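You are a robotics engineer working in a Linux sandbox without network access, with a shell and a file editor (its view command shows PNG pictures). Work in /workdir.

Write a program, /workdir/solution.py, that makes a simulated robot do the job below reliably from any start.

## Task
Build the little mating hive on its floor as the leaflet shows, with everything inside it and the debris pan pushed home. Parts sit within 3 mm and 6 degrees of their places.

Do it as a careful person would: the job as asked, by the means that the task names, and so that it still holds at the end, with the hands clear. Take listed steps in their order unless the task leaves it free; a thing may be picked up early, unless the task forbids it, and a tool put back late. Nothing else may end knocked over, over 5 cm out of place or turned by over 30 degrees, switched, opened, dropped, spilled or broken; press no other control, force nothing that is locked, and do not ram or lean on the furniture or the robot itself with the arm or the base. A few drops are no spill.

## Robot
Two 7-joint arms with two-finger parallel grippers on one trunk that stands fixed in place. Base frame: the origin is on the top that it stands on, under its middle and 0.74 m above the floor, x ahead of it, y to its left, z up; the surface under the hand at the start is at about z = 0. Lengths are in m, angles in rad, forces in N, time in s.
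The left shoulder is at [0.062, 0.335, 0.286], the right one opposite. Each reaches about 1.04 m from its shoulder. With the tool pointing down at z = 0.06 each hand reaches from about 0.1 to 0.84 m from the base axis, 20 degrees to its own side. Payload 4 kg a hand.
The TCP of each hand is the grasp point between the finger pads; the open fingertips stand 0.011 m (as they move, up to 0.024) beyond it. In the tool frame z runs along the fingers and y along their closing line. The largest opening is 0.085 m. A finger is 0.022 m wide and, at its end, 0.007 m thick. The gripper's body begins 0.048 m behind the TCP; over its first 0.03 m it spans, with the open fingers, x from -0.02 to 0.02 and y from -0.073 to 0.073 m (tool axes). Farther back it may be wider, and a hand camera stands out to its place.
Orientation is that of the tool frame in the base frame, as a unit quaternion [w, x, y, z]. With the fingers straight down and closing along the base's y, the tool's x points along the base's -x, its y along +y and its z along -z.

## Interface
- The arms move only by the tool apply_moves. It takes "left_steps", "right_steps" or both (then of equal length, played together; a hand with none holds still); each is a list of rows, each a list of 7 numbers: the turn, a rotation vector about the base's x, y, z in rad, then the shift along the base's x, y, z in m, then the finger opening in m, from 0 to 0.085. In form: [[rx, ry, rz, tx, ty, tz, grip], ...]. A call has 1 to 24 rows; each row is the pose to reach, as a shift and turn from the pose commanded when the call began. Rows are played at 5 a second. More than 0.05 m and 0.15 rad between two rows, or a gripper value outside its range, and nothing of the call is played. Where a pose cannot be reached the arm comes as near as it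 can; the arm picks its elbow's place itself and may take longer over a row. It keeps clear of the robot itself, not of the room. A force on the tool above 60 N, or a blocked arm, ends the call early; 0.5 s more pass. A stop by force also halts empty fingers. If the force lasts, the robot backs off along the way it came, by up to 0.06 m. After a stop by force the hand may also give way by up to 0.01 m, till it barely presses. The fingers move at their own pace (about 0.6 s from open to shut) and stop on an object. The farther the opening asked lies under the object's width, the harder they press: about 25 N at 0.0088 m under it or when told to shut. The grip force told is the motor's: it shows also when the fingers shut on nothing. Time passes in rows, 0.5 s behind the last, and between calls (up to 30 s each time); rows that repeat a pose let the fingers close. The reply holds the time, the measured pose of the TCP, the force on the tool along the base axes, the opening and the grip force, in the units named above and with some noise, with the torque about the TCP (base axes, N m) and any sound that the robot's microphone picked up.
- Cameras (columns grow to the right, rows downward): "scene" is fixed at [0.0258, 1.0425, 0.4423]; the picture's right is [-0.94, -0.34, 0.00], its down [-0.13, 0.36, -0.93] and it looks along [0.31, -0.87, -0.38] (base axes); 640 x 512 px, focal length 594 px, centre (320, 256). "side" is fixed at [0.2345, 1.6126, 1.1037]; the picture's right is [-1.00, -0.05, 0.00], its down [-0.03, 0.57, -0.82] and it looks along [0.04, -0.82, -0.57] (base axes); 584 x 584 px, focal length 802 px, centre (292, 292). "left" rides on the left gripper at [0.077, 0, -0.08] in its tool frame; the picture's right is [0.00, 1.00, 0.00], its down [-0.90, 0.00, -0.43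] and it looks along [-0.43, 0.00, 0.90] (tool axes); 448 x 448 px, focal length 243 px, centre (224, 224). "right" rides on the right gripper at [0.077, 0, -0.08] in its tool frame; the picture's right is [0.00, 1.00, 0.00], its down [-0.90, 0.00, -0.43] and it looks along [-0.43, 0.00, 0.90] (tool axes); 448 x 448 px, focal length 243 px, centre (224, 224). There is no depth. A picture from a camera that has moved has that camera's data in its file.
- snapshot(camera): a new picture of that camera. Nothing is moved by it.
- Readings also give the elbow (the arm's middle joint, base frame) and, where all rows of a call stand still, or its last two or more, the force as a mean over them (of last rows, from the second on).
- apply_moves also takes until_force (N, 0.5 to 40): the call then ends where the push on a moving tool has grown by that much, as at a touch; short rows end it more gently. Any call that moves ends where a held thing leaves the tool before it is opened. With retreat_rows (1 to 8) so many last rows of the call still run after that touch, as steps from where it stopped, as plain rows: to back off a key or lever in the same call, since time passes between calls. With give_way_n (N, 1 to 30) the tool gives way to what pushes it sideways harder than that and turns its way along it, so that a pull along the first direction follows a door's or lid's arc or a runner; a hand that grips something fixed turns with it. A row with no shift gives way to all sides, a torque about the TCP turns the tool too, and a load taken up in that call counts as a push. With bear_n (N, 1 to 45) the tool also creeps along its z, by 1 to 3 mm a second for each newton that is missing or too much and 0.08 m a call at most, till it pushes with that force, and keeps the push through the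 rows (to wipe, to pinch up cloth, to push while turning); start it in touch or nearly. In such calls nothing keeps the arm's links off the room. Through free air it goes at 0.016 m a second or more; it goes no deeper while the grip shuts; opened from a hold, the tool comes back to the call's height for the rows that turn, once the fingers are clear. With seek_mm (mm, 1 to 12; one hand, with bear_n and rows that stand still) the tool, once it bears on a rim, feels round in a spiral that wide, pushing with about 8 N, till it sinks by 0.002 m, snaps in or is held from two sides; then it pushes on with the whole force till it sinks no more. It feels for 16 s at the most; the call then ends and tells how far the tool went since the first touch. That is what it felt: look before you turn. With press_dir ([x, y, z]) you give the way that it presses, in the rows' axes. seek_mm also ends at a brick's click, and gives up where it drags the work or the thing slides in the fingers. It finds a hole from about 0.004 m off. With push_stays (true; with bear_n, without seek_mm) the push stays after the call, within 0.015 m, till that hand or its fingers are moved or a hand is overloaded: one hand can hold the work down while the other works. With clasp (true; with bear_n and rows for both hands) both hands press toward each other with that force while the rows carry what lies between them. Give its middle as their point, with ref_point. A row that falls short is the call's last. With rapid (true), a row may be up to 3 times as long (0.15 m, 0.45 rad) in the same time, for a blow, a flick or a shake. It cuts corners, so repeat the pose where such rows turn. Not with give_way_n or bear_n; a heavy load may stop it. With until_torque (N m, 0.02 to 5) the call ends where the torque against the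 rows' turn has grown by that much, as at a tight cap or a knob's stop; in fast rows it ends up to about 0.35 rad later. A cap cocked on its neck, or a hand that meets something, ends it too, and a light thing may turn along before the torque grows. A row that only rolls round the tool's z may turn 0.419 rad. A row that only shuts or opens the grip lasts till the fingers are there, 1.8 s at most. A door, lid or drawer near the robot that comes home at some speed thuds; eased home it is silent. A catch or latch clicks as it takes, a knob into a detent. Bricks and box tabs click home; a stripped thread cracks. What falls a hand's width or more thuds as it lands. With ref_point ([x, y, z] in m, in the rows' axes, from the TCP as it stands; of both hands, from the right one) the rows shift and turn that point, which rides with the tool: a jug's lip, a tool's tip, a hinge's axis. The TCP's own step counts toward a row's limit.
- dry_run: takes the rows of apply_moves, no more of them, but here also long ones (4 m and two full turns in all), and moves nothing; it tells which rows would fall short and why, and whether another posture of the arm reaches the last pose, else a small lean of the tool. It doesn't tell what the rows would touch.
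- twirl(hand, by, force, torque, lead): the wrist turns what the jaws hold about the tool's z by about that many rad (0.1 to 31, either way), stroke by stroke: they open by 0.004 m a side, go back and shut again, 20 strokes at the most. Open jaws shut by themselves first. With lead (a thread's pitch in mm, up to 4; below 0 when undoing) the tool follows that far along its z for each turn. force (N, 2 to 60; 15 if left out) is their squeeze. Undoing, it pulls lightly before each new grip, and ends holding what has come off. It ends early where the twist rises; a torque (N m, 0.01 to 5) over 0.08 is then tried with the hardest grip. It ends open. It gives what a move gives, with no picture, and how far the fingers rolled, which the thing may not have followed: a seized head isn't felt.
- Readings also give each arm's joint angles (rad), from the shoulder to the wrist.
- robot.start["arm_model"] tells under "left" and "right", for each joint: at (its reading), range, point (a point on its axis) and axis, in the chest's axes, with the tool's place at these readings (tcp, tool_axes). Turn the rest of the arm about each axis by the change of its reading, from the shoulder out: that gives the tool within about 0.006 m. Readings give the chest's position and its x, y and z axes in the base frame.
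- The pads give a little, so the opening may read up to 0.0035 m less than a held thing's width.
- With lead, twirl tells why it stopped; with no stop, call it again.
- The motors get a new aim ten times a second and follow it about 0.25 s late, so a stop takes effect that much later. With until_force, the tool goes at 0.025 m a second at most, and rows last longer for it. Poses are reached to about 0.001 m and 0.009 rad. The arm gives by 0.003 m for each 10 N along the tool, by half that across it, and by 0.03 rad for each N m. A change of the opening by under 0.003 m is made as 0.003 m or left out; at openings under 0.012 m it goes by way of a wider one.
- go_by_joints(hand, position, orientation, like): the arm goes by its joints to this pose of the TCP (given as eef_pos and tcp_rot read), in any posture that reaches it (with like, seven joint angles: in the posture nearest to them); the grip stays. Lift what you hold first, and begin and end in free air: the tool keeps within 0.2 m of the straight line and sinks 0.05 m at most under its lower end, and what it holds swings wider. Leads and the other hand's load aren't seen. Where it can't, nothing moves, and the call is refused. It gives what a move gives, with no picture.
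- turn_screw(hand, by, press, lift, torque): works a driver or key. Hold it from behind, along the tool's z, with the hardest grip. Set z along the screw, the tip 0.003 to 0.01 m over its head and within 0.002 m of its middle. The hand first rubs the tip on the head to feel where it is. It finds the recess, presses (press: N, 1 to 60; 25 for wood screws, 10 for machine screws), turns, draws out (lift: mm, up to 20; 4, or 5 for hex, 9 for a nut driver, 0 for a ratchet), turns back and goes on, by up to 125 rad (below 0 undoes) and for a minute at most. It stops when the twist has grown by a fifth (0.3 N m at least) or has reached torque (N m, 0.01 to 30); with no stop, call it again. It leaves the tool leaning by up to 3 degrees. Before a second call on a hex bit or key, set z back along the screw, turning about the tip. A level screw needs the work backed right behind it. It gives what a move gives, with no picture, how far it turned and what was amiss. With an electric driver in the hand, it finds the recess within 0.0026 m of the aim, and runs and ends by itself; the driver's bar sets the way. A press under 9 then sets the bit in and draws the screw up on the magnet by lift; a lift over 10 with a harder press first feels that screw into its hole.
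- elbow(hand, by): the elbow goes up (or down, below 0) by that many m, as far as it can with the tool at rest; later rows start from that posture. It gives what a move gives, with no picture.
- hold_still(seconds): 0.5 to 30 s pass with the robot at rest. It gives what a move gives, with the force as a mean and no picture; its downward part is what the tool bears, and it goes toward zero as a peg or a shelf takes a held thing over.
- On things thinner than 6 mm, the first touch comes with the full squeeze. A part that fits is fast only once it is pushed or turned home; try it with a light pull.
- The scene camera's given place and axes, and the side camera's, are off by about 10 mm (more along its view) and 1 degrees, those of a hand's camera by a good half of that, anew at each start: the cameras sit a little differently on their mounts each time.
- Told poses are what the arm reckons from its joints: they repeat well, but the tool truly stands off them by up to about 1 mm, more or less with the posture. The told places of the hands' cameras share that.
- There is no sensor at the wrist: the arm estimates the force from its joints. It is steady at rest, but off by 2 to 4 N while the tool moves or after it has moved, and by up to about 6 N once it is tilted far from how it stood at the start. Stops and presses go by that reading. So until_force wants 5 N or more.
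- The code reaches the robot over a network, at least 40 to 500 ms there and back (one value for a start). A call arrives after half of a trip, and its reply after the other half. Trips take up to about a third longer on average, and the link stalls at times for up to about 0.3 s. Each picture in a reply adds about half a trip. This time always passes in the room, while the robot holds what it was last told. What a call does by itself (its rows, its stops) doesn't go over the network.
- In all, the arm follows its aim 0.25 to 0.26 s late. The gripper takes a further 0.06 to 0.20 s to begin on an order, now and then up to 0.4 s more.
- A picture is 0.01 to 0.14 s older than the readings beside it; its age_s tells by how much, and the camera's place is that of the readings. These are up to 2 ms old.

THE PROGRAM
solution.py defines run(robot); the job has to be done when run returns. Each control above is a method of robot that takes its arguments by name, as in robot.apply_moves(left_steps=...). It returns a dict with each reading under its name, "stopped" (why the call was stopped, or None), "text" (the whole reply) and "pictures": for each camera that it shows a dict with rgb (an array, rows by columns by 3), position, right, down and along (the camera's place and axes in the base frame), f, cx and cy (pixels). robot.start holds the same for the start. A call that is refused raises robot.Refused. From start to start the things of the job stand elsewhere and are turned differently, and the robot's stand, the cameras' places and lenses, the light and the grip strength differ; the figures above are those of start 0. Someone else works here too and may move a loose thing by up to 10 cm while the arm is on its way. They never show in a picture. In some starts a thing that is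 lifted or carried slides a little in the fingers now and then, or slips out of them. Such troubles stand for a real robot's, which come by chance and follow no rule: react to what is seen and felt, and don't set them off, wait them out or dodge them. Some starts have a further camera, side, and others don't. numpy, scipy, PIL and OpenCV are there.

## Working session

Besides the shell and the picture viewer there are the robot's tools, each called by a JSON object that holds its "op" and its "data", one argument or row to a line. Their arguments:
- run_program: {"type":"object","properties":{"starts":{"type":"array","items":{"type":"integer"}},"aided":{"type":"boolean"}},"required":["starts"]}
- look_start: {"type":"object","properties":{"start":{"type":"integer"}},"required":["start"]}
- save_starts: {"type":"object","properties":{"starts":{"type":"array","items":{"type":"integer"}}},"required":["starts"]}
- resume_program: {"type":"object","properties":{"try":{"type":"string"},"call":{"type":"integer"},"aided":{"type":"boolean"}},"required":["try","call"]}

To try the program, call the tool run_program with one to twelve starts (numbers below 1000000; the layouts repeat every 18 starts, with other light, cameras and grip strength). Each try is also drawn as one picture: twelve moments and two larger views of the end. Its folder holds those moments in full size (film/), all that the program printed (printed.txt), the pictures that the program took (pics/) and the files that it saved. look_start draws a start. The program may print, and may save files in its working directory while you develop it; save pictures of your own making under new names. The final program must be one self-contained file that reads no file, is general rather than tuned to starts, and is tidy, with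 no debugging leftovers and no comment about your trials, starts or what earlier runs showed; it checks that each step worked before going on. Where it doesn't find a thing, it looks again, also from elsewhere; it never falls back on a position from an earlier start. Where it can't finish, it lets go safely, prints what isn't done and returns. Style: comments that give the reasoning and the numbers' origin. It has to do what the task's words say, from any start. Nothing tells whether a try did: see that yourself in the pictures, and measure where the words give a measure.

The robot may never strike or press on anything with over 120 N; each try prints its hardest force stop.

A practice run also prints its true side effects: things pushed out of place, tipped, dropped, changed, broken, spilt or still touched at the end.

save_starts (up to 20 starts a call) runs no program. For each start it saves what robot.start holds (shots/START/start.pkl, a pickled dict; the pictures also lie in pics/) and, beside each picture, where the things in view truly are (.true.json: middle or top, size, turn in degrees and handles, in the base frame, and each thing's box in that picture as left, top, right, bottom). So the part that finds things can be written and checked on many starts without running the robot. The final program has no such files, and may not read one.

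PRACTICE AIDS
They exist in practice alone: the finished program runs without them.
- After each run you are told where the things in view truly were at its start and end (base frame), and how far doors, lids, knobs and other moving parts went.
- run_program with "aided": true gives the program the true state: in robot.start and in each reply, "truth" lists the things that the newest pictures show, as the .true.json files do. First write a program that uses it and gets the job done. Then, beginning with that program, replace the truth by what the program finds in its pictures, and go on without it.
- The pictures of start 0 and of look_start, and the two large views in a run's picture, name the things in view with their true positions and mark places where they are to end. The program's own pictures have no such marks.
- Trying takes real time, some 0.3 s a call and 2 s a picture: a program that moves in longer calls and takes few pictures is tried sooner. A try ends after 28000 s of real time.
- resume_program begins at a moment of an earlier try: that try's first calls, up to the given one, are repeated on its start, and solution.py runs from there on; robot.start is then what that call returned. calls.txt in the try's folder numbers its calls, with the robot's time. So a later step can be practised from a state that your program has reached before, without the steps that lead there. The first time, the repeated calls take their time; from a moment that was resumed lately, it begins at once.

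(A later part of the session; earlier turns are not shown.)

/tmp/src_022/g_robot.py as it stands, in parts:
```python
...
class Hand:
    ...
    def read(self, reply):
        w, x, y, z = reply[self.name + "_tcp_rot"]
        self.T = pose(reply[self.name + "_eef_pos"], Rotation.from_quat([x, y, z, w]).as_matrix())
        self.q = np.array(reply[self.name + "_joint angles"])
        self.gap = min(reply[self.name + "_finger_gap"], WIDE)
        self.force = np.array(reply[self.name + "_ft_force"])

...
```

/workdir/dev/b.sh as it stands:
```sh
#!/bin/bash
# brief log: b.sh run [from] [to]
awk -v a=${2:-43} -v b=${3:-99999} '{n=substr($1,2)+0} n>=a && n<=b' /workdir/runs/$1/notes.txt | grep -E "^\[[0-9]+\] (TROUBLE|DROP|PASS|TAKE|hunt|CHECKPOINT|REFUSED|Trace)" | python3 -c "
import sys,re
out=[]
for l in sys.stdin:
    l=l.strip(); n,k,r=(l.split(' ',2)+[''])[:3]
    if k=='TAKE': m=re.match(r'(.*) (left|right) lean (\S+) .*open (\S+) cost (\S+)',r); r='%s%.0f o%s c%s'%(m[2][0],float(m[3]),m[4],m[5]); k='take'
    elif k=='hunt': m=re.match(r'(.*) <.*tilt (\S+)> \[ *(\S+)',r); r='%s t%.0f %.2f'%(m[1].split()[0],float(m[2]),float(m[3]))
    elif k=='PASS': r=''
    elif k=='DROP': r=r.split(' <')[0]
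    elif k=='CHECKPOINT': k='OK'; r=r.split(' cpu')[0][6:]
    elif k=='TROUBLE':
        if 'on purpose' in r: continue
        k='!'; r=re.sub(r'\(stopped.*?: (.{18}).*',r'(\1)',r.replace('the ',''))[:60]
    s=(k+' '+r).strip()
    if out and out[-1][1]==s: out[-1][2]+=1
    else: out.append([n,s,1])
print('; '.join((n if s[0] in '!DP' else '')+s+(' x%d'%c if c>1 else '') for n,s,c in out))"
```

```bash
cd /workdir; cat src/f_planning.py; cat dev/tail.py; cat dev/hook.py
```

```text
# ----------------------------------------------------------------------------
# Planning: room to move, grasps, postures and routes.
# ----------------------------------------------------------------------------
NO_BALLS = np.zeros((0, 4))
AMPLE = 0.05
WIDE = 0.085
SWIVELS = np.array([0, -0.3, 0.3, -0.65, 0.65, -1.0, 1.0])


def room_from_things(balls, things, table=True):
    """For each set of balls, how near it comes to the things or the table (AMPLE at most)."""
    flat_list = balls.reshape(-1, 4)
    undersides = flat_list[:, 2] - flat_list[:, 3]
    gaps = np.minimum(undersides, AMPLE) if table else np.full(len(undersides), AMPLE)
    for thing in things:
        T, shape = thing.T, thing.shape
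        near = np.flatnonzero(undersides < thing.middle()[2] + abs(T[2, :3]) @ shape.half + AMPLE)
        local = (flat_list[near, :3] - T[:3, 3]) @ T[:3, :3]
        close = (np.maximum(abs(local - shape.middle) - shape.half, 0) ** 2).sum(1) < (flat_list[near, 3] + AMPLE) ** 2
        near = near[close]
        gaps[near] = np.minimum(gaps[near], shape.distance(local[close]) - flat_list[near, 3])
    return gaps.reshape(balls.shape[:-1]).min(-1)


def room_from_balls(balls, others):
    """For each set of balls, how near it comes to other balls (one set for all, or one for each)."""
    balls, others = np.float32(balls), np.float32(others)
    a, b = balls[..., :3], others[..., :3]
    squares = (a * a).sum(-1)[..., None] + (b * b).sum(-1)[..., None, :] - 2 * a @ b.swapaxes(-1, -2)
    return (np.sqrt(abs(squares)) - balls[..., 3:] - others[..., None, :, 3]).min((-1, -2))


def placed(tools, balls):
    """The balls of a tool frame at each of these poses."""
    centres = balls[:, :3] @ tools[..., :3, :3].swapaxes(-1, -2) + tools[..., None, :3, 3]
    return np.concatenate([centres, np.broadcast_to(balls[:, 3:], (*centres.shape[:-1], 1))], -1)


def raised(T, heights):
    return shifted(T, np.outer(heights, EZ))


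class Space:
    """The room that one arm has among some things and the rest of the robot.

    The limbs' shapes and paths are less exactly known than the hand's, so they are
    given 8 mm more from things; the robot itself is given 18 mm more, since
    it refuses to come closer than about 15 mm to itself.
    """

    def __init__(self, arm, things, others, gap, load=NO_BALLS):
        self.arm, self.things, self.gap, self.load = arm, things, gap, load
        self.others = np.vstack([TRUNK_BALLS, others])

    def room(self, q, hand_too=True):
        out, carriers = [np.zeros(0)], self.arm.carriers
        column, upper, limbs = (carriers == 0).sum(), (carriers <= 1).sum(), len(carriers)
        for i in range(0, len(q), 200):
            balls = self.arm.balls(q[i:i + 200], self.gap, self.load)
            from_robot = np.minimum(room_from_balls(balls[:, column:], self.others),
                                    room_from_balls(balls[:, (carriers <= 3).sum():], balls[:, :upper]))
            from_things = room_from_things(balls[:, column:limbs], self.things) - 8 * MM
            if hand_too:
                from_things = np.minimum(from_things, room_from_things(balls[:, limbs:], self.things))
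            out.append(np.minimum(from_robot - 18 * MM, from_things))
        return np.concatenate(out)

    def postures(self, lines, hand_too=False):
        """For each line of tool poses: the best postures along it, and what they cost (inf: none).

        Dear are a swung elbow, little room, joints near their stops, and a stretched
        elbow or wrist, where small steps of the tool ask for large ones of the joints.
        """
        count, length = lines.shape[:2]
        best, costs = np.zeros((count, length, 7)), np.full(count, np.inf)
        for swivel in SWIVELS:
            todo = np.flatnonzero(costs > abs(swivel) + 0.15)
            if len(todo) == 0:
                break
            q, good = self.arm.solve(lines[todo], swivel)
            q, good = q.reshape(-1, length, 7), good.reshape(-1, length).all(1)
            good &= (abs(np.diff(q, axis=1)) < 1.5).all((1, 2))
            todo, q = todo[good], q[good]
            room = self.room(q.reshape(-1, 7), hand_too).reshape(-1, length).min(1)
            cost = (abs(swivel) + 40 * (0.03 - room).clip(0) + np.where(room > 0.012 * hand_too, 0, np.inf)
                    + 5 * (0.25 - self.arm.slack(q).min(1)).clip(0) + 3 * (0.6 - q[..., 3].min(1)).clip(0)
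                    + 4 * (0.35 - abs(q[..., 5]).min(1)).clip(0))
            better = cost < costs[todo]
            best[todo[better]], costs[todo[better]] = q[better], cost[better]
        return best, costs

    def route(self, start, goal, lean=np.pi):
        """Postures that lead from start to goal by straight moves of the joints, or None.

        The shortest way over random by-places is tried, and what proves blocked is struck
        out.  lean is how far a load may tip on the way.  20 mm of room are wanted, except
        near the ends, and less is put up with only if there is no such way.
        """
        ends = np.array([start, goal])
        end_rooms = self.room(ends)
        uprights = self.arm.links(ends)[:, 7, 2, :3]

        def passable(q, wanted):
            tools = self.arm.links(q)[:, 7]
            way = np.linalg.norm((q[:, None] - ends) * LEVERS, axis=2)
            needed = np.minimum(wanted, (np.minimum(end_rooms, 0.01) - MM + 0.15 * way).min(1))
            level = (tools[:, 2, :3] @ uprights.T).max(1) > math.cos(lean + math.acos(min(1, uprights[0] @ uprights[1])) / 2) - (lean > 2)
            return level & (self.room(q) >= needed)

        for wanted, count, spread in (0.02, 0, 0), (0.02, 60, 0.08), (0.012, 200, 0.14), (0.005, 400, 0.2):
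            shares = DICE.uniform(-0.3, 1.3, (count, 1)).clip(0, 1)
            seeds = start + shares * (goal - start) + DICE.normal(0, spread, (count, 7)) * [2, 0, 2, 0, 0, 0, 0]
            nodes = ends
            if count:
                tools = self.arm.links(start + shares * (goal - start))[:, 7]
                # By-places lie aside from the straight way, above it, or drawn in toward the column.
                aside, above, inward = DICE.uniform(0, 1, (3, count, 1))
                tools[:, :3, 3] += (aside * DICE.normal(0, spread, (count, 3)) + above * (0.15 + spread) * EZ
                                    + inward ** 2 * 0.6 * (self.arm.shoulder - tools[:, :3, 3]) * [1, 1, 0])
                if lean < np.pi / 2:
                    tools[:, :3, :3] = Rotation.from_rotvec(np.cross(tools[:, :3, :3] @ uprights[0], EZ)).as_matrix() @ tools[:, :3, :3]
                vias, good = self.arm.settle(seeds, tools, 10)
                vias = vias[good & (self.arm.slack(vias) > 0.1)]
                nodes = np.vstack([ends, vias[passable(vias, wanted + 5 * MM)]]) if len(vias) else ends
            # Each stop on the way costs as much as 0.15 m of travel.
            lengths = np.linalg.norm((nodes[:, None] - nodes) * LEVERS, axis=2) + 0.15
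            checked = set()
            for _ in range(2 + count):
                distances, previous = dijkstra(lengths, directed=False, indices=1, return_predecessors=True)
                if np.isinf(distances[0]):
                    break
                path = [0]
                while path[-1] != 1:
                    path.append(previous[path[-1]])
                for a, b in set(itertools.pairwise(path)) - checked:
                    q = on_the_way(nodes[[a, b]], 0.015)
                    if not (passable(q[len(q) // 12::6], wanted).all() and passable(q, wanted).all()):
                        lengths[a, b] = lengths[b, a] = np.inf
                        break
                    checked.add((a, b))
                else:
                    return list(nodes[path[1:]])
        return None


# About how far the hand's outermost parts move for each radian of each joint.
LEVERS = np.array([0.7, 0.7, 0.5, 0.55, 0.35, 0.35, 0.15])


def on_the_way(route, spacing):
    """Postures all along a route, so close that no part of the arm goes farther than the spacing between two."""
    return np.vstack([a + steps(abs(b - a) @ LEVERS, spacing)[:, None] * (b - a) for a, b in itertools.pairwise(route)])


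class Grasp:
    """The tool's pose in a thing's frame, the width that the jaws close on, a cost, and
    whether the open jaws come and go straight along the fingers rather than from above."""

    def __init__(self, tool, width, cost=0.0, straight=False):
        self.tool, self.width, self.cost, self.straight = tool, width, cost, straight


def way_off(tools, straight):
    """The direction in which the open jaws leave: always in the pads' plane, and the more
    along the fingers the more level that lies."""
    y, z = tools[..., :3, 1], tools[..., :3, 2]
    return unit(np.where(np.array(straight)[..., None], -z, EZ - y[..., 2:] * y - abs(y[..., 2:]) * z))


def open_hand(gap):
    return np.vstack([HAND_BALLS, finger_balls(min(gap, WIDE))])


def grasps(centres, across, width, beyond, cost=0.0):
    """Grasps from every side round the line on which the jaws close, with the camera either way.

    The pads meet the thing at one of the centres (mm) and the fingertips reach beyond it
    by one of these lengths; the earlier a centre is named and the longer the length, the better.
    """
    found = []
    for (i, centre), extra in itertools.product(enumerate(centres), beyond):
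        for pitch, sign in itertools.product(np.radians(np.arange(0, 360, 12)), (1, -1)):
            y = sign * unit(across)
            z = turn(y * pitch) @ (-EZ if abs(y[2]) < 0.9 else EX)
            tool = pose(np.array(centre) * MM + z * (extra * MM - fingertip(width * MM)), np.array([np.cross(y, z), y, z]).T)
            found.append(Grasp(tool, width * MM, cost + 0.5 * ((i + 1) // 2) + 75 * MM * (beyond[0] - extra)))
    return found


def along(centre, axis, *offsets):
    """The centre, and the places either way from it along an axis."""
    return [centre] + [centre + sign * offset * axis for offset in offsets for sign in (1, -1)]


CORNERS = list(itertools.product((1, -1), repeat=2))
GRASPS = {
    FLOOR: sum((grasps([(94.5 * a, 58 * b, 108)], EX, 25, [17]) + grasps([(98 * a, 54.5 * b, 108)], EY, 25, [17], 0.5) for a, b in CORNERS), []),
    # Jaws that close along the pan keep it from swinging down about its knob.
    PAN: grasps([(0, -73, 21)], EY, 16, [8]) + grasps([(0, -78.5, 18)], EX, 16, [10, 4], 1.5),
    FEEDER: grasps(along((0, 0, 66), EY, 22), EX, 45, [14]),
    CANDY: grasps([(0, 0, 29)], EX, 32, [5]) + grasps([(0, 0, 29)], EY, 72, [5], 1.0),
    END_WALL: grasps(along((0, 0, 91), EX, 24), EY, 8, [17, 8]),
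    ENTRANCE_WALL: grasps(along((0, 0, 91), EX, 24), EY, 8, [17, 8]),
    SIDE_WALL: grasps(along((0, 0, 85), EX, 40), EY, 8, [15, 6]),
    EXCLUDER: grasps(along((0, 0, 94), EY, 25), EX, 6, [9, 4]),
    BLOCK: grasps(along((0, 0, 17), EX, 4, 7.5), EY, 50, [7, 3]) + grasps(along((0, 0, 16), EY, 14), EX, 12, [7, 2]),
    FRAME: grasps(along((0, 0, 82), EY, 25), EX, 18, [12, 8, 4]),
    # The crown board hangs level from its middle batten only; the others serve to fetch it from afar.
    CROWN: (grasps(along((0, 0, 16), EY, 20, 36), EX, 14, [7, 3])
            + sum((grasps([(82 * a, 36 * b, 17.5)], EX, 14, [5], 9.0) for a, b in CORNERS), [])),
    CELL: sum((grasps([(0, 0, 38)], turn(EZ * angle) @ EX, 21.6, [4]) for angle in np.radians(np.arange(0, 180, 15))), []),
    ROOF: grasps(along((0, 0, 48), EX, 16), EY, 14, [8, 3]) + grasps([(0, 0, 48)], EX, 60, [8, 3], 0.7),
}


def bite(shape, tools, width):
    """For each tool pose in the shape's frame: on how many square millimetres both pads lie on it."""
    x, back = np.mgrid[-10:11:2, 1:26:2].reshape(2, -1) * MM
    pads = np.array([np.c_[x, np.full(len(x), side * (width / 2 - 0.8 * MM)), fingertip(width) - back, 0 * x] for side in (1, -1)])
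    points = placed(tools[:, None], pads.reshape(-1, 4))[..., :3]
    return 4 * (shape.distance(points.reshape(-1, 3)) == 0).reshape(-1, 2, len(x)).all(1).sum(1)


@functools.cache
def pinches(shape):
    """Grasps drawn at random on any two opposite faces, for a part that lies any way.

    They are the dearer the less of the pads is used and the farther the part's middle lies from them.
    """
    found, boxes = [], np.flatnonzero(~shape.round) if shape is not FLOOR else []
    alone, count = [Thing("part", shape, np.eye(4))], 8000
    for i, j, axis in itertools.product(boxes, boxes, range(3)):
        low, high = np.maximum(shape.low[i], shape.low[j]), np.minimum(shape.high[i], shape.high[j])
        width, across = shape.high[j, axis] - shape.low[i, axis], np.eye(3)[axis]
        low[axis] = high[axis] = shape.low[i, axis] + width / 2
        if not 0 < width < 0.075 or (high > low).sum() < 2:
            continue
        y = DICE.choice([1, -1], (count, 1)) * across
        z = spins(across, np.radians(DICE.choice(np.r_[0:360:15, 0:360:45, 0:360:90], count))) @ np.roll(across, 1)
        x = np.cross(y, z)
        tips = DICE.uniform(low, high, (count, 3)) + DICE.uniform(0, 12 * MM, (count, 1)) * z + DICE.uniform(-9 * MM, 9 * MM, (count, 1)) * x
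        # The tips' corners stop 1.6 mm short of the far side, on which the part may be lying.
        beyond = (tips - shape.middle) * np.sign(z) + 11 * MM * abs(x) - shape.half + 1.6 * MM
        tips -= beyond.clip(0) * np.sign(z) * (abs(z) > 0.45)
        tools = poses_of(np.stack([x, y, z], 2), tips - fingertip(width) * z)
        tools = tools[room_from_things(placed(tools, finger_balls(width + 4 * MM)), alone, False) > MM][:1200]
        tools = tools[room_from_things(placed(tools, HAND_BALLS), alone, False) > 4 * MM]
        areas, tips = bite(shape, tools, width), tools[:, :3, 3] + fingertip(width) * tools[:, :3, 2]
        costs = 2 + (250 - areas).clip(0) / 60 + 25 * np.linalg.norm(np.cross(tips - shape.middle, across), axis=1)
        found += [Grasp(tools[k], width, costs[k], True) for k in np.flatnonzero(areas > 45)[:int(120 + 4000 * (high - low).sum())]]
    return found


def push(pitch, sign):
    """Nearly shut fingers, 3 mm over the pan's tab and 4 mm behind its knob."""
    gap, y, z = 5 * MM, sign * EX, turn(EX * pitch) @ -EZ
    tips = [(0, back * MM, (6 + 11 * abs(math.sin(pitch))) * MM) for back in range(-130, -80)]
    tools = np.array([pose(tip - z * fingertip(gap), np.array([np.cross(y, z), y, z]).T) for tip in tips])
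    knob = Thing("knob", Shape(rod(0, -73, 8, (3, 28), RED)), np.eye(4))
    return Grasp(tools[room_from_things(placed(tools, finger_balls(gap)), [knob], False) > 4 * MM][-1], gap)


PUSHES = [push(pitch, sign) for pitch in np.radians(np.arange(-48, 49, 12)) for sign in (1, -1)]
def _which(robot):
    for L in range(18):
        st = pickle.load(open('/workdir/shots/%d/start.pkl' % L, 'rb'))
        if np.allclose(st['left_eef_pos'] + st['right_eef_pos'], list(robot.start['left_eef_pos']) + list(robot.start['right_eef_pos']), atol=2e-3): return L
def _drops(job, r, seed, plan):
    """do some steps only; those listed as negative or -0.5 (pan) lose their part once on its way"""
    rng = np.random.default_rng(seed); rig, world = job.rig, job.world; armed = []; take = Job.take
    def dropping(s, part, tr):
        take(s, part, tr); hand = tr.hand
        if not armed or part.shape is not armed[0] or not tr.give: return
        armed.clear(); rig.make_way(hand, tr.give.postures)
        route = rig.space(hand).route(hand.q, tr.give.postures[-1], 0.45)
        if route: rig.swing(hand, hand.q + (route[0] - hand.q) * min(1, rng.uniform(0.03, 0.16) / np.linalg.norm((route[0] - hand.q) * LEVERS)))
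        NOTE('DROP', part.name, part.T); g = hand.grip
        rig.jaws(hand, min(WIDE, hand.gap + 0.005)); rig.jaws(hand, g)
        raise Trouble('dropped on purpose')
    Job.take = dropping
    lf = Job.look_for
    def look_for(s, thing):
        try: lf(s, thing)
        finally: NOTE('truth', [(t['name'], t['centre'], t['yaw'], t.get('tilt')) for t in r.truth if t.get('tilt', 0) > 3 or math.dist(t['centre'], thing.middle()) < 0.03], 'mine', thing.middle())
    Job.look_for = look_for
    job.persist(job.settle_floor)
    for k in plan:
        step = STEPS[int(abs(k))]; armed[:] = [step.shape] * (k < 0)
        try:
            job.persist(job.place_pan) if step.shape is PAN else job.persist(job.place, step)
            checkpoint(job, 'after ' + job.built[-1].name)
        except Exception as e:
            NOTE('SKIP', k, traceback.format_exc()[-400:]); save_job(job, 'fail_%d.pkl' % r.n); print('skip', k, e)
            h = job.holder()
            if h: job.let_go(h, WIDE, None)
            for p in job.unplaced(step.shape):
                if p.on is None: job.built.append(p); world.admit(p)
def run(robot):
    cfg = eval(open('/workdir/dev/cfg.txt').read())
    resumed = robot.start.get('time_s', 0) > 0
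    L = None if resumed else _which(robot)
    r = begin(robot, cfg['call'] if resumed else 0)
    NOTE('cwd', os.getcwd(), 'layout', L)
    try:
        if resumed:
            job = load_job('/workdir/runs/%s/ck_%d.pkl' % (cfg['try'], cfg['call']), r)
            for h in job.rig.hands: h.read(robot.start)
        else:
            job = Job(r); job.persist(job.survey)
            for t in job.world.scene: NOTE('is', t.name, t.T)
            for h in job.rig.hands: NOTE(h.name, h.camera.error * 1000)
            checkpoint(job, 'survey')
        if L in cfg.get('drops', []):
            return _drops(job, r, L + cfg.get('seed', 0), cfg['drops'][L])
        for step in STEPS[len(job.built):cfg.get('upto', 15)]:
            job.persist(job.place_pan) if step.shape is PAN else job.persist(job.place, step)
            checkpoint(job, 'after ' + job.built[-1].name)
        print('DONE', len(job.built))
    except Exception as e:
        NOTE(traceback.format_exc()); print('FAILED', e)
        save_job(job, 'fail.pkl')
    try: job.stand_back()
    except Exception as e: NOTE(traceback.format_exc())

# ======== development hooks (not part of the final program) ========
import pickle, time, os, sys, io, traceback
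np.set_printoptions(precision=4, suppress=True, linewidth=200)
_F = None; _J = [None]
def NOTE(*a):
    def f(x):
        if isinstance(x, np.ndarray) and x.shape == (4, 4): return '<%.1f %.1f %.1f yaw %.2f tilt %.2f>' % (*(x[:3, 3] * 1000), np.degrees(yaw_of(x)), np.degrees(np.arccos(min(1, abs(x[2, 2])))))
        if isinstance(x, (float, np.floating)): return '%.3g' % x
        return str(x)
    if _F: _F.write('[%d] ' % _R.n + ' '.join(f(x) for x in a) + '\n'); _F.flush()
class Rec:
    def __init__(s, r, n=0):
        s.r = r; s.start = r.start; s.Refused = r.Refused; s.n = n; s.truth = {}; s.f = open('rec.pkl', 'wb')
        s.dump(('start', {}, {k: v for k, v in r.start.items() if k != 'pictures'}))
    def dump(s, x):
        if s.f: pickle.dump(x, s.f); s.f.flush()
    def __getattr__(s, name):
        def call(**kw):
            s.n += 1
            try: rep = getattr(s.r, name)(**kw)
            except s.Refused as e:
                s.n -= 1; NOTE('REFUSED', name, e, kw if name == 'go_by_joints' else ''); raise
            s.dump((name, kw, {**rep, 'pictures': {c: {k: v for k, v in p.items() if k != 'rgb'} for c, p in rep.get('pictures', {}).items()}}))
            if rep.get('stopped'): NOTE('stopped', name, rep['stopped'])
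            if 'truth' in rep: s.truth = rep['truth']
            s.last = rep
            return rep
        return call
_SHAPES = {k: v for k, v in list(globals().items()) if isinstance(v, Shape)}
def save_job(job, name):
    class P(pickle.Pickler):
        def persistent_id(s, o):
            if isinstance(o, Rec): return 'robot'
            if isinstance(o, Shape):
                for k, v in _SHAPES.items():
                    if v is o: return k
            if isinstance(o, type) and globals().get(o.__name__) is o: return o.__name__
    with open(name, 'wb') as f: P(f).dump(job)
def load_job(name, robot):
    class U(pickle.Unpickler):
        def persistent_load(s, k): return robot if k == 'robot' else globals()[k]
    _J[0] = U(open(name, 'rb')).load(); return _J[0]
def checkpoint(job, tag):
    NOTE('CHECKPOINT', tag, 'cpu %.0f' % time.process_time(), 'wall %.0f' % (time.time() - _T0)); save_job(job, 'ck_%d.pkl' % _R.n)
def begin(robot, n=0):
    global _F, _R, _T0
    _F = open('notes.txt', 'w'); _R = Rec(robot, n); _T0 = time.time()
    return _R
def _wrap():
    m, p, l = Job.measure, Rig.picture, Job.locate
    def picture(s, hand):
        v = p(s, hand); v.n = _R.n; return v
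    def measure(s, views, part, host=GROUND, *a):
        if _F: save_job((s, [v.n for v in views], part, None if host is GROUND else host), 'm_%d.pkl' % _R.n)
        return m(s, views, part, host, *a)
    def locate(s, hand, part):
        if _F: save_job((s, [_R.n + 2], part, None), 'l_%d.pkl' % (_R.n + 2))
        return l(s, hand, part)
    h = World.hunt
    def hunt(s, part, views, reach):
        if _F: save_job((_J[0], [v.n for v in views], part, None), 'h_%d.pkl' % _R.n)
        return h(s, part, views, reach)
    i = Job.__init__
    def init(s, robot): i(s, robot); _J[:] = [s]
    Job.measure, Rig.picture, Job.locate, World.hunt, Job.__init__ = measure, picture, locate, hunt, init
_wrap()
```

```bash
cd /workdir; cat dev/off.py; ls runs | tail -20
```

```text
"""offline helpers on top of the src modules"""
import sys,glob,pickle,time,os
os.environ['OMP_NUM_THREADS']='1'
for f in sorted(glob.glob('/workdir/src/*.py')): exec(compile(open(f).read(),f,'exec'))
sys.path.insert(0,'/workdir/dev')
from layouts import things as true_things
np.set_printoptions(precision=4,suppress=True,linewidth=200)
SH={'hive floor':(FLOOR,(16.5,0)),'debris pan':(PAN,(0,13.5)),'notched side wall':(SIDE_WALL,(0,0)),'entrance wall':(ENTRANCE_WALL,(0,0)),'end wall':(END_WALL,(0,0)),'wax frame':(FRAME,(0,0)),'queen excluder':(EXCLUDER,(0,0)),'feeder':(FEEDER,(0,0)),'bee candy':(CANDY,(0,0)),'crown board':(CROWN,(0,0)),'queen cell':(CELL,(0,0)),'entrance block':(BLOCK,(0,0)),'hive roof':(ROOF,(0,0))}
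def from_truth(ts):
    out=[]
    for t in ts:
        sh,o=SH[t['name']]; z=t['foot_top_z'][0]
        out.append(Thing(t['name'],sh,flat(*t['centre'][:2],np.radians(t['yaw']),z)@pose((o[0]*MM,o[1]*MM,0))))
    return out
def overlay(v,scene,sc=2,box=None,mask=True,only=None):
    im=cv2.resize(v.rgb,None,fx=sc,fy=sc,interpolation=cv2.INTER_CUBIC); im=(255*(im/255.)**0.75).astype(np.uint8)
    if mask:
        m=cv2.resize((v.robot<9).astype(np.uint8),None,fx=sc,fy=sc,interpolation=cv2.INTER_NEAREST)
        im[(m-cv2.erode(m,np.ones((3,3))))>0]=(255,0,255)
    for t in (only or scene):
        e=v.edges_of(t,scene); p=v.pixels(carry(inverse(v.T)@t.T,e[:,:3]))
        for q in p: cv2.circle(im,tuple(int(round(x)) for x in (q+.5)*sc-.5),0 if sc<3 else 1,(0,255,255),-1)
    if box: im=im[box[1]*sc:box[3]*sc,box[0]*sc:box[2]*sc]
    return im
def save(ims,cols=2,name='/tmp/s.png'):
    h=max(i.shape[0] for i in ims); w=max(i.shape[1] for i in ims); rows=(len(ims)+cols-1)//cols
    W=np.zeros((rows*(h+4),cols*(w+4),3),np.uint8)
    for k,i in enumerate(ims): y,x=(k//cols)*(h+4),(k%cols)*(w+4); W[y:y+i.shape[0],x:x+i.shape[1]]=i
    cv2.imwrite(name,W[...,::-1])
def old_views(path,layout,cams=None):
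    st=pickle.load(open(f'/workdir/shots/{layout}/start.pkl','rb')); arms={h:Arm(st,h) for h in HANDS}
    cams=cams or {h:Camera() for h in HANDS}; out=[]
    for l in pickle.load(open(path,'rb')):
        balls=np.vstack([POLE_BALLS]+[arms[h].balls(np.array(l['last'][h+'_joint angles']),l['last'][h+'_finger_gap'])[0] for h in HANDS])
        v=View(l['pic'],cams[l['hand']],balls); v.tag=l['tag']; v.hand=l['hand']; v.truth=l.get('truth'); v.tool=pose(*l['pose']); out.append(v)
    return out,cams
def groups():
    wr=Thing('wall rack',WALL_RACK,np.eye(4)); fr=Thing('frame rack',FRAME_RACK,np.eye(4))
    return wr,fr
class FakeRobot:
    class Refused(Exception): pass
    def __init__(s,st): s.start=st
ROOMS={}
def true_world(L):
    W=World(); tr=from_truth(true_things(L)); used=[]
    for t in W.things:
        c=[x for x in tr if x.shape is t.shape and x not in used]
        if c and t.on is None: t.T=c[0].T
    W.wall_rack.T=[x for x in tr if x.shape is ENTRANCE_WALL][0].T@flat(0,.066,z=-.008)
    W.frame_rack.T=[x for x in tr if x.shape is EXCLUDER][0].T@flat(-.069,0,z=-.008)
    W.scene=[t for t in W.things if t not in (W.table,W.stand,W.room,W.leaflet)]
    if os.path.exists('/workdir/dev/rooms.pkl'):
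        r=pickle.load(open('/workdir/dev/rooms.pkl','rb')).get(L)
        if r is not None:
            W.room.T=r[0]; W.scene+=[W.room,W.leaflet]
            if r[1] is not None: W.stand.T=r[1]; W.scene.append(W.stand)
    return W,Rig(FakeRobot(pickle.load(open(f'/workdir/shots/{L}/start.pkl','rb'))),W)
class KinRobot:
    """kinematics only"""
    class Refused(Exception): pass
    def __init__(s,st):
        s.start=st; s.arms={h:Arm(st,h) for h in HANDS}; s.q={h:np.array(st[h+'_joint angles']) for h in HANDS}; s.gap={h:.085 for h in HANDS}; s.n=0; s.t=0; s.log=[]; s.width=lambda h:0
    def rep(s):
        r={'stopped':None}; s.n+=1
        for h in HANDS:
            T=s.arms[h].tool(s.q[h]); x,y,z,w=Rotation.from_matrix(T[:3,:3]).as_quat()
            r.update({h+'_eef_pos':T[:3,3].tolist(),h+'_tcp_rot':[w,x,y,z],h+'_joint angles':s.q[h].tolist(),h+'_finger_gap':s.gap[h],h+'_ft_force':[0,0,0],h+'_grasp_force':0})
        return r
    def hold_still(s,seconds): s.t+=seconds; return s.rep()
    def go_by_joints(s,hand,position,orientation,like):
        s.t+=abs(s.q[hand]-like).max()/0.33; s.q[hand]=np.array(like); return s.rep()
    def apply_moves(s,left_steps=None,right_steps=None,**kw):
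        for h,rows in zip(HANDS,(left_steps,right_steps)):
            if rows:
                T0=s.arms[h].tool(s.q[h]); s.t+=len(rows)/5+.5
                for r in rows:
                    g=pose(T0[:3,3]+r[3:6],turn(r[:3])@T0[:3,:3]); q,ok=s.arms[h].settle(s.q[h][None],g[None],10)
                    s.q[h]=q[0].clip(s.arms[h].low,s.arms[h].high); s.gap[h]=max(r[6],s.width(h))
        return s.rep()
def records(run):
    f=open(f'/workdir/runs/{run}/rec.pkl','rb'); out=[]
    while True:
        try: out.append(pickle.load(f))
        except EOFError: return out
def rec_views(run,cams=None):
    R=records(run); st=R[0][2]; arms={h:Arm(st,h) for h in HANDS}; cams=cams or {h:Camera() for h in HANDS}; out=[]; last=st
    files=[f for f in sorted(glob.glob(f'/workdir/runs/{run}/pics/*.png')) if '/000_' not in f]
    for n,(name,kw,rep) in enumerate(R):
        if name=='snapshot':
            h=kw['camera']
            balls=np.vstack([POLE_BALLS]+[arms[k].balls(np.array(last[k+'_joint angles']),min(.085,last[k+'_finger_gap']))[0] for k in HANDS])
            pic=dict(rep['pictures'][h]); pic['rgb']=cv2.imread(files[len(out)])[...,::-1].copy()
            v=View(pic,cams[h],balls); v.hand=h; v.n=n; v.truth=rep.get('truth'); out.append(v)
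            w,x,y,z=last[h+'_tcp_rot']; v.tool=pose(last[h+'_eef_pos'],Rotation.from_quat([x,y,z,w]).as_matrix())
        elif isinstance(rep,dict): last=rep
    return out,cams
def load_ck(run,n=None):
    fs=sorted(glob.glob(f'/workdir/runs/{run}/ck_*.pkl'),key=lambda f:int(f.split('_')[-1][:-4]))
    f=fs[-1] if n is None else f'/workdir/runs/{run}/ck_{n}.pkl'
    class U(pickle.Unpickler):
        def persistent_load(s,k): return None if k=='robot' else globals()[k]
    return U(open(f,'rb')).load()

import json
def pic_views(run,cams):
    out=[]
    for f in sorted(glob.glob(f'/workdir/runs/{run}/pics/*.png')):
        if '/000_' in f: continue
        p=json.load(open(f[:-3]+'json')); p['rgb']=cv2.imread(f)[...,::-1].copy(); h=f[:-4].split('_')[-1]
        T=pose(p['position'],np.array([p['right'],p['down'],p['along']]).T)@inverse(MOUNT)
        v=View(p,cams[h],placed(T,np.vstack([HAND_BALLS,finger_balls(.085)]))); v.hand=h; out.append(v)
    return out
def rectify(v,T,u,w,ur,wr,sc=16,gamma=.6,grid=5):
    """plane through T's origin spanned by local axes u,w; ranges in mm"""
    a=np.arange(ur[0],ur[1],1/sc); b=np.arange(wr[1],wr[0],-1/sc)
    P=(a[None,:,None]*np.array(u)+b[:,None,None]*np.array(w))*MM
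    im=look_up(v.rgb,v.pixels(carry(inverse(v.T)@T,P)),True).astype(float); im=(255*(im/np.percentile(im,97)).clip(0,1)**gamma).astype(np.uint8).copy()
    for x in range(int(np.ceil(ur[0])),ur[1]):
        p=int((x-ur[0])*sc); cv2.line(im,(p,0),(p,12 if x%grid==0 else 5),(0,255,255),1)
        if x%grid==0: cv2.putText(im,str(x),(p-8,24),0,.4,(0,255,255),1)
    for z in range(int(np.ceil(wr[0])),wr[1]):
        p=int((wr[1]-z)*sc); cv2.line(im,(0,p),(12 if z%grid==0 else 5,p),(0,255,255),1); cv2.line(im,(im.shape[1]-6,p),(im.shape[1],p),(0,255,255),1)
        if z%grid==0: cv2.putText(im,str(z),(14,p+4),0,.4,(0,255,255),1)
    return im
def first_call(run):
    return sum(1 for l in open(f'/workdir/runs/{run}/calls.txt') if l[0].isdigit())-(sum(isinstance(r[2],dict) for r in records(run))-1)
def loadp(f):
    class U(pickle.Unpickler):
        def persistent_load(s,k): return None if k=='robot' else globals()[k]
    return U(open(f,'rb')).load()
def moment(run,n,kind='m'):
    """job, views, part, host just before the measure at call n"""
    job,ns,part,host=loadp(f'/workdir/runs/{run}/{kind}_{n}.pkl'); cams={h.name:h.camera for h in job.rig.hands}
    R=records(run); n0=first_call(run); files=[f for f in sorted(glob.glob(f'/workdir/runs/{run}/pics/*.png')) if '/000_' not in f]
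    snaps=[i+n0 for i,r in enumerate(R) if r[0]=='snapshot']; files=files[-len(snaps):]; V=[]
    for k in ns:
        name,kw,rep=R[k-n0]; h=kw['camera']; last=R[k-n0-1][2]
        balls=np.vstack([POLE_BALLS]+[x.arm.balls(np.array(last[x.name+'_joint angles']),min(.085,last[x.name+'_finger_gap']))[0] for x in job.rig.hands])
        pic=dict(rep['pictures'][h]); pic['rgb']=cv2.imread(files[snaps.index(k)])[...,::-1].copy()
        v=View(pic,cams[h],balls); v.hand=h; v.n=k; v.truth=rep.get('truth'); V.append(v)
    return job,V,part,host or GROUND
def fmt(x):
    if isinstance(x,np.ndarray) and x.shape==(4,4): return '<%.1f %.1f %.1f r %.2f %.2f %.2f>'%(*(x[:3,3]*1000),*np.degrees(turn_of(x)))
    if isinstance(x,(float,np.floating)): return '%.3g'%x
    if isinstance(x,(tuple,list,np.ndarray)): return '['+' '.join(fmt(y) for y in x)+']'
    return str(x)
def show(*tags):
    globals()['NOTE']=lambda *a: print(' '.join(fmt(x) for x in a)) if a[0].strip() in tags else None
def around(v,scene,things,sc=4,half=80,at=None,**k):
    p=v.pixels(carry(inverse(v.T),things[0].middle() if at is None else at)).astype(int).clip(half,448-half)
    return overlay(v,scene,sc,box=(p[0]-half,p[1]-half,p[0]+half,p[1]+half),only=things,**k)

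def savep(job,name):
    shapes={k:v for k,v in globals().items() if isinstance(v,Shape)}
    class P(pickle.Pickler):
        def persistent_id(s,o):
            if isinstance(o,(KinRobot,FakeRobot)): return 'robot'
            if isinstance(o,Shape):
                for k,v in shapes.items():
                    if v is o: return k
            if isinstance(o,type) and globals().get(o.__name__) is o: return o.__name__
    with open(name,'wb') as f: P(f).dump(job)
def plan_view(job,extra=(),sc=700):
    """top view of the scene"""
    im=np.full((int(1.5*sc),int(1.8*sc),3),255,np.uint8); P=lambda p:(int((0.9-p[1])*sc),int((1.15-p[0])*sc))
    for t in job.world.scene+[job.world.table]:
        for p in carry(t.T,t.shape.edges[:,:3]): cv2.circle(im,P(p),0,(0,0,0))
        cv2.putText(im,t.name[:9],P(t.middle()),0,.35,(0,0,200))
    for h in job.rig.hands:
        for b in h.balls(True): cv2.circle(im,P(b),int(b[3]*sc),(200,0,0) if h.name=='left' else (0,150,0))
    for b in extra: cv2.circle(im,P(b),int(b[3]*sc),(200,0,200))
    return im
def drops():
    return [(f.split('/')[-2],int(f.split('_')[-1][:-4])) for f in sorted(glob.glob('/workdir/runs/*/d_*.pkl'),key=lambda f:(f.split('/')[-2],int(f.split('_')[-1][:-4])))]
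World.unseen=[]
020_start13
020_start5
020_start6
020_start9
021_start0
021_start11
021_start13
021_start2
021_start3
021_start5
021_start6
021_start7
022_start0
022_start1
022_start13
022_start17
022_start2
022_start5
022_start6
022_start9
```

```bash
cd /workdir; python3 - <<'E'
s=open('dev/b.sh').read()
s=s.replace("    elif k=='PASS': r=''","    elif k=='PASS': r=''\n    elif k=='REFUSED': r=r[:40]; k='!REF'")
open('dev/b.sh','w').write(s)
E
for s in 2 17; do echo "== $s"; dev/b.sh 022_start$s; ls runs/022_start$s | grep -E "fail|h_" | tr '\n' ' '; done; cat dev/n.sh; cat dev/fall.py; cat dev/kf.py
```

```text
== 2
OK; take r0 o49 c0.0915; take l0 o40 c0.129; [85]DROP debris pan; hunt debris t12 0.72; hunt debris t12 0.70; take r0 o40 c0.32; take r0 o40 c0.0515; OK debris pan; take r12 o69 c1.3; [204]DROP feeder; hunt feeder t90 0.80; hunt feeder t90 0.69; take l30 o26 c8.66; [238]! jaws missed feeder; take l30 o26 c9.3; [244]! feeder has moved; take l30 o26 c13; [257]! jaws missed feeder; take l30 o26 c12.7; [269]! jaws missed feeder; take l30 o26 c17.2; [275]! feeder has moved; [275]! no hand can bring feeder to its place x8; take l0 o38 c0.189; [292]DROP crown board; hunt crown t0 0.81; hunt crown t0 0.78; hunt queen t83 0.48; take l0 o38 c0.457; [364]! crown board sits 3.0 mm and 1 degrees off its place; OK crown board; take l0 o45.6 c0.129; [376]! queen cell isn't where it was; hunt queen t80 0.50; hunt queen t83 0.49; hunt queen t85 0.51; hunt queen t86 0.57; take r60 o45.6 c6.36; [407]! queen cell isn't where it was; hunt queen t85 0.48 x3; hunt queen t84 0.53; hunt queen t85 0.56; take r60 o45.6 c6.77; [441]! queen cell isn't where it was; hunt queen t84 0.45; hunt queen t84 0.46 x2; hunt queen t84 0.51; hunt queen t85 0.55; take l48 o45.6 c6.19; [483]DROP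 queen cell; hunt queen t76 0.56; hunt queen t76 0.59; take l48 o45.6 c5.03; OK queen cell; take r0 o38 c0.166; [568]DROP roof; hunt roof t0 0.79; hunt roof t0 0.78; take r0 o38 c0.474; OK roof
fail_275.pkl h_102.pkl h_110.pkl h_219.pkl h_226.pkl h_306.pkl h_312.pkl h_386.pkl h_390.pkl h_393.pkl h_400.pkl h_417.pkl h_420.pkl h_424.pkl h_427.pkl h_434.pkl h_451.pkl h_454.pkl h_458.pkl h_461.pkl h_468.pkl h_498.pkl h_505.pkl h_584.pkl h_593.pkl == 17
[51]! feeder has moved; take r0 o69 c1.47; [67]DROP feeder; hunt feeder t90 0.78; hunt feeder t90 0.80; [88]! no hand can bring feeder to its place x12; take l24 o74 c2.19; [105]DROP entrance block; hunt entrance t90 0.86; hunt entrance t90 0.87; take l108 o74 c2.67; take l36 o74 c7.28; [263]! entrance block won't go in; take r0 o36 c0.114; [288]! entrance block didn't come up; hunt entrance t90 0.83; hunt entrance t90 0.89; take l48 o74 c6.46; take l0 o36 c0.37; [515]! entrance block won't go in; take l0 o36 c0.37; OK entrance block; take l0 o38 c0.16; [647]DROP crown board; hunt crown t8 0.85; hunt crown t8 0.84; take l12 o38 c0.798; OK crown board; take l0 o45.6 c0.238; [734]DROP queen cell; hunt queen t0 0.84; hunt queen t0 0.79; take l0 o45.6 c0.519; OK queen cell; take r0 o38 c0.216; [816]DROP roof; hunt roof t0 0.76; hunt roof t0 0.79; take r0 o38 c0.504; [891]! roof sits 2.8 mm and 2 degrees off its place; OK roof
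fail_88.pkl h_120.pkl h_128.pkl h_301.pkl h_308.pkl h_662.pkl h_668.pkl h_748.pkl h_754.pkl h_82.pkl h_830.pkl h_836.pkl h_88.pkl #!/bin/bash
# usage: n.sh run [from-call] [to-call]
awk -v a=${2:-43} -v b=${3:-99999} '{n=substr($1,2)+0} n>=a && n<=b' /workdir/runs/$1/notes.txt | grep -v "confirm\|home_in\|^\[[0-9]*\] is " | sed 's/np.float64//g; s/np.int64//g; s/the commanded pose now.*//; s/the force on the tool changed by as much as was asked/force/' | python3 -c "
import sys,re
for l in sys.stdin: print(re.sub(r' +',' ',re.sub(r'(\d\.\d\d)\d+',r'\1',l.rstrip()))[:230])"
"""readings round each 'left the tool' stop"""
exec(open('/workdir/dev/off.py').read())
for run in sys.argv[1:]:
    R=records(run)
    for n,(name,kw,r) in enumerate(R):
        if isinstance(r,dict) and 'left the tool' in (r.get('stopped') or ''):
            h='left' if '(left' in r['stopped'] else 'right'; print('==',run,n,h)
            for k in range(n-7,n+1):
                r=R[k][2]
                if h+'_eef_pos' in r: print(k,R[k][0][:6],r['time_s'],r[h+'_eef_pos'],r[h+'_finger_gap'],r[h+'_grasp_force'],np.round(R[k][1].get('position',[]),2) if R[k][1].get('hand')==h else '')
"""planning for fallen parts: kf.py "[(layout, step, rest, seed)...]" """
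import sys; _a=sys.argv; __name__='kf'
exec(open('/workdir/dev/kin.py').read())
LOG=[]
def NOTE(*a):
    if a[0]=='TROUBLE': LOG.append('!'+str(a[1])[:40])
    if a[0]=='PASS': LOG.append('pass(%.0f)'%a[-1])
    if a[0]=='TAKE': LOG.append('take(%s %s%.0f c%.0f)'%(a[2][0],'xyz'[abs(a[6]).argmax()],a[8],a[10]))
RESTK={'x':(90,0,0),'X':(-90,0,0),'y':(0,90,0),'Y':(0,-90,0),'u':(180,0,0),'c':(0,76,0),'f':(0,88,0),'0':(0,0,0)}
def fallen(L,k,rest,seed):
    job=loadp(f'/tmp/kin/{L}_{k}.pkl'); r=KinRobot(pickle.load(open(f'/workdir/shots/{L}/start.pkl','rb'))); job.rig.robot=r
    for h in job.rig.hands: r.q[h.name]=h.q; r.gap[h.name]=h.gap
    W=job.world; part=job.unplaced(STEPS[k].shape)[0]; part.fix_to(None); c=part.middle(); rng=np.random.default_rng(seed)
    R=lying(part.shape,RESTK[rest])[0]; others=[t for t in W.scene if t is not part]
    for i in range(3000):
        p=c[:2]+rng.normal(0,.04+i*1e-4,2); T=flat(*p,rng.uniform(0,6.3))@R; b=placed(T,part.shape.balls)
        if room_from_things(b,others,False)>0 and W.on_table(b[:,:2]).all() and min(room_from_balls(b,h.column()) for h in job.rig.hands)>0 and reach_cost(job.rig,T[:3,3])<.45: break
    part.T=T
    return job,part
if len(_a)>1:
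  for L,k,rest,seed in eval(_a[1]):
    job,part=fallen(L,k,rest,seed); LOG.clear(); t0=time.time(); TRIES=3; at=part.middle()
    try: job.persist(job.place,STEPS[k]); res='ok'
    except Trouble as e: res='GAVE UP'
    except Exception: res='EXC '+traceback.format_exc()[-600:]
    print((L,k,rest,seed),part.name,np.round(at[:2],2),res,'%.0fs'%(time.time()-t0),' '.join(LOG),flush=True)
```

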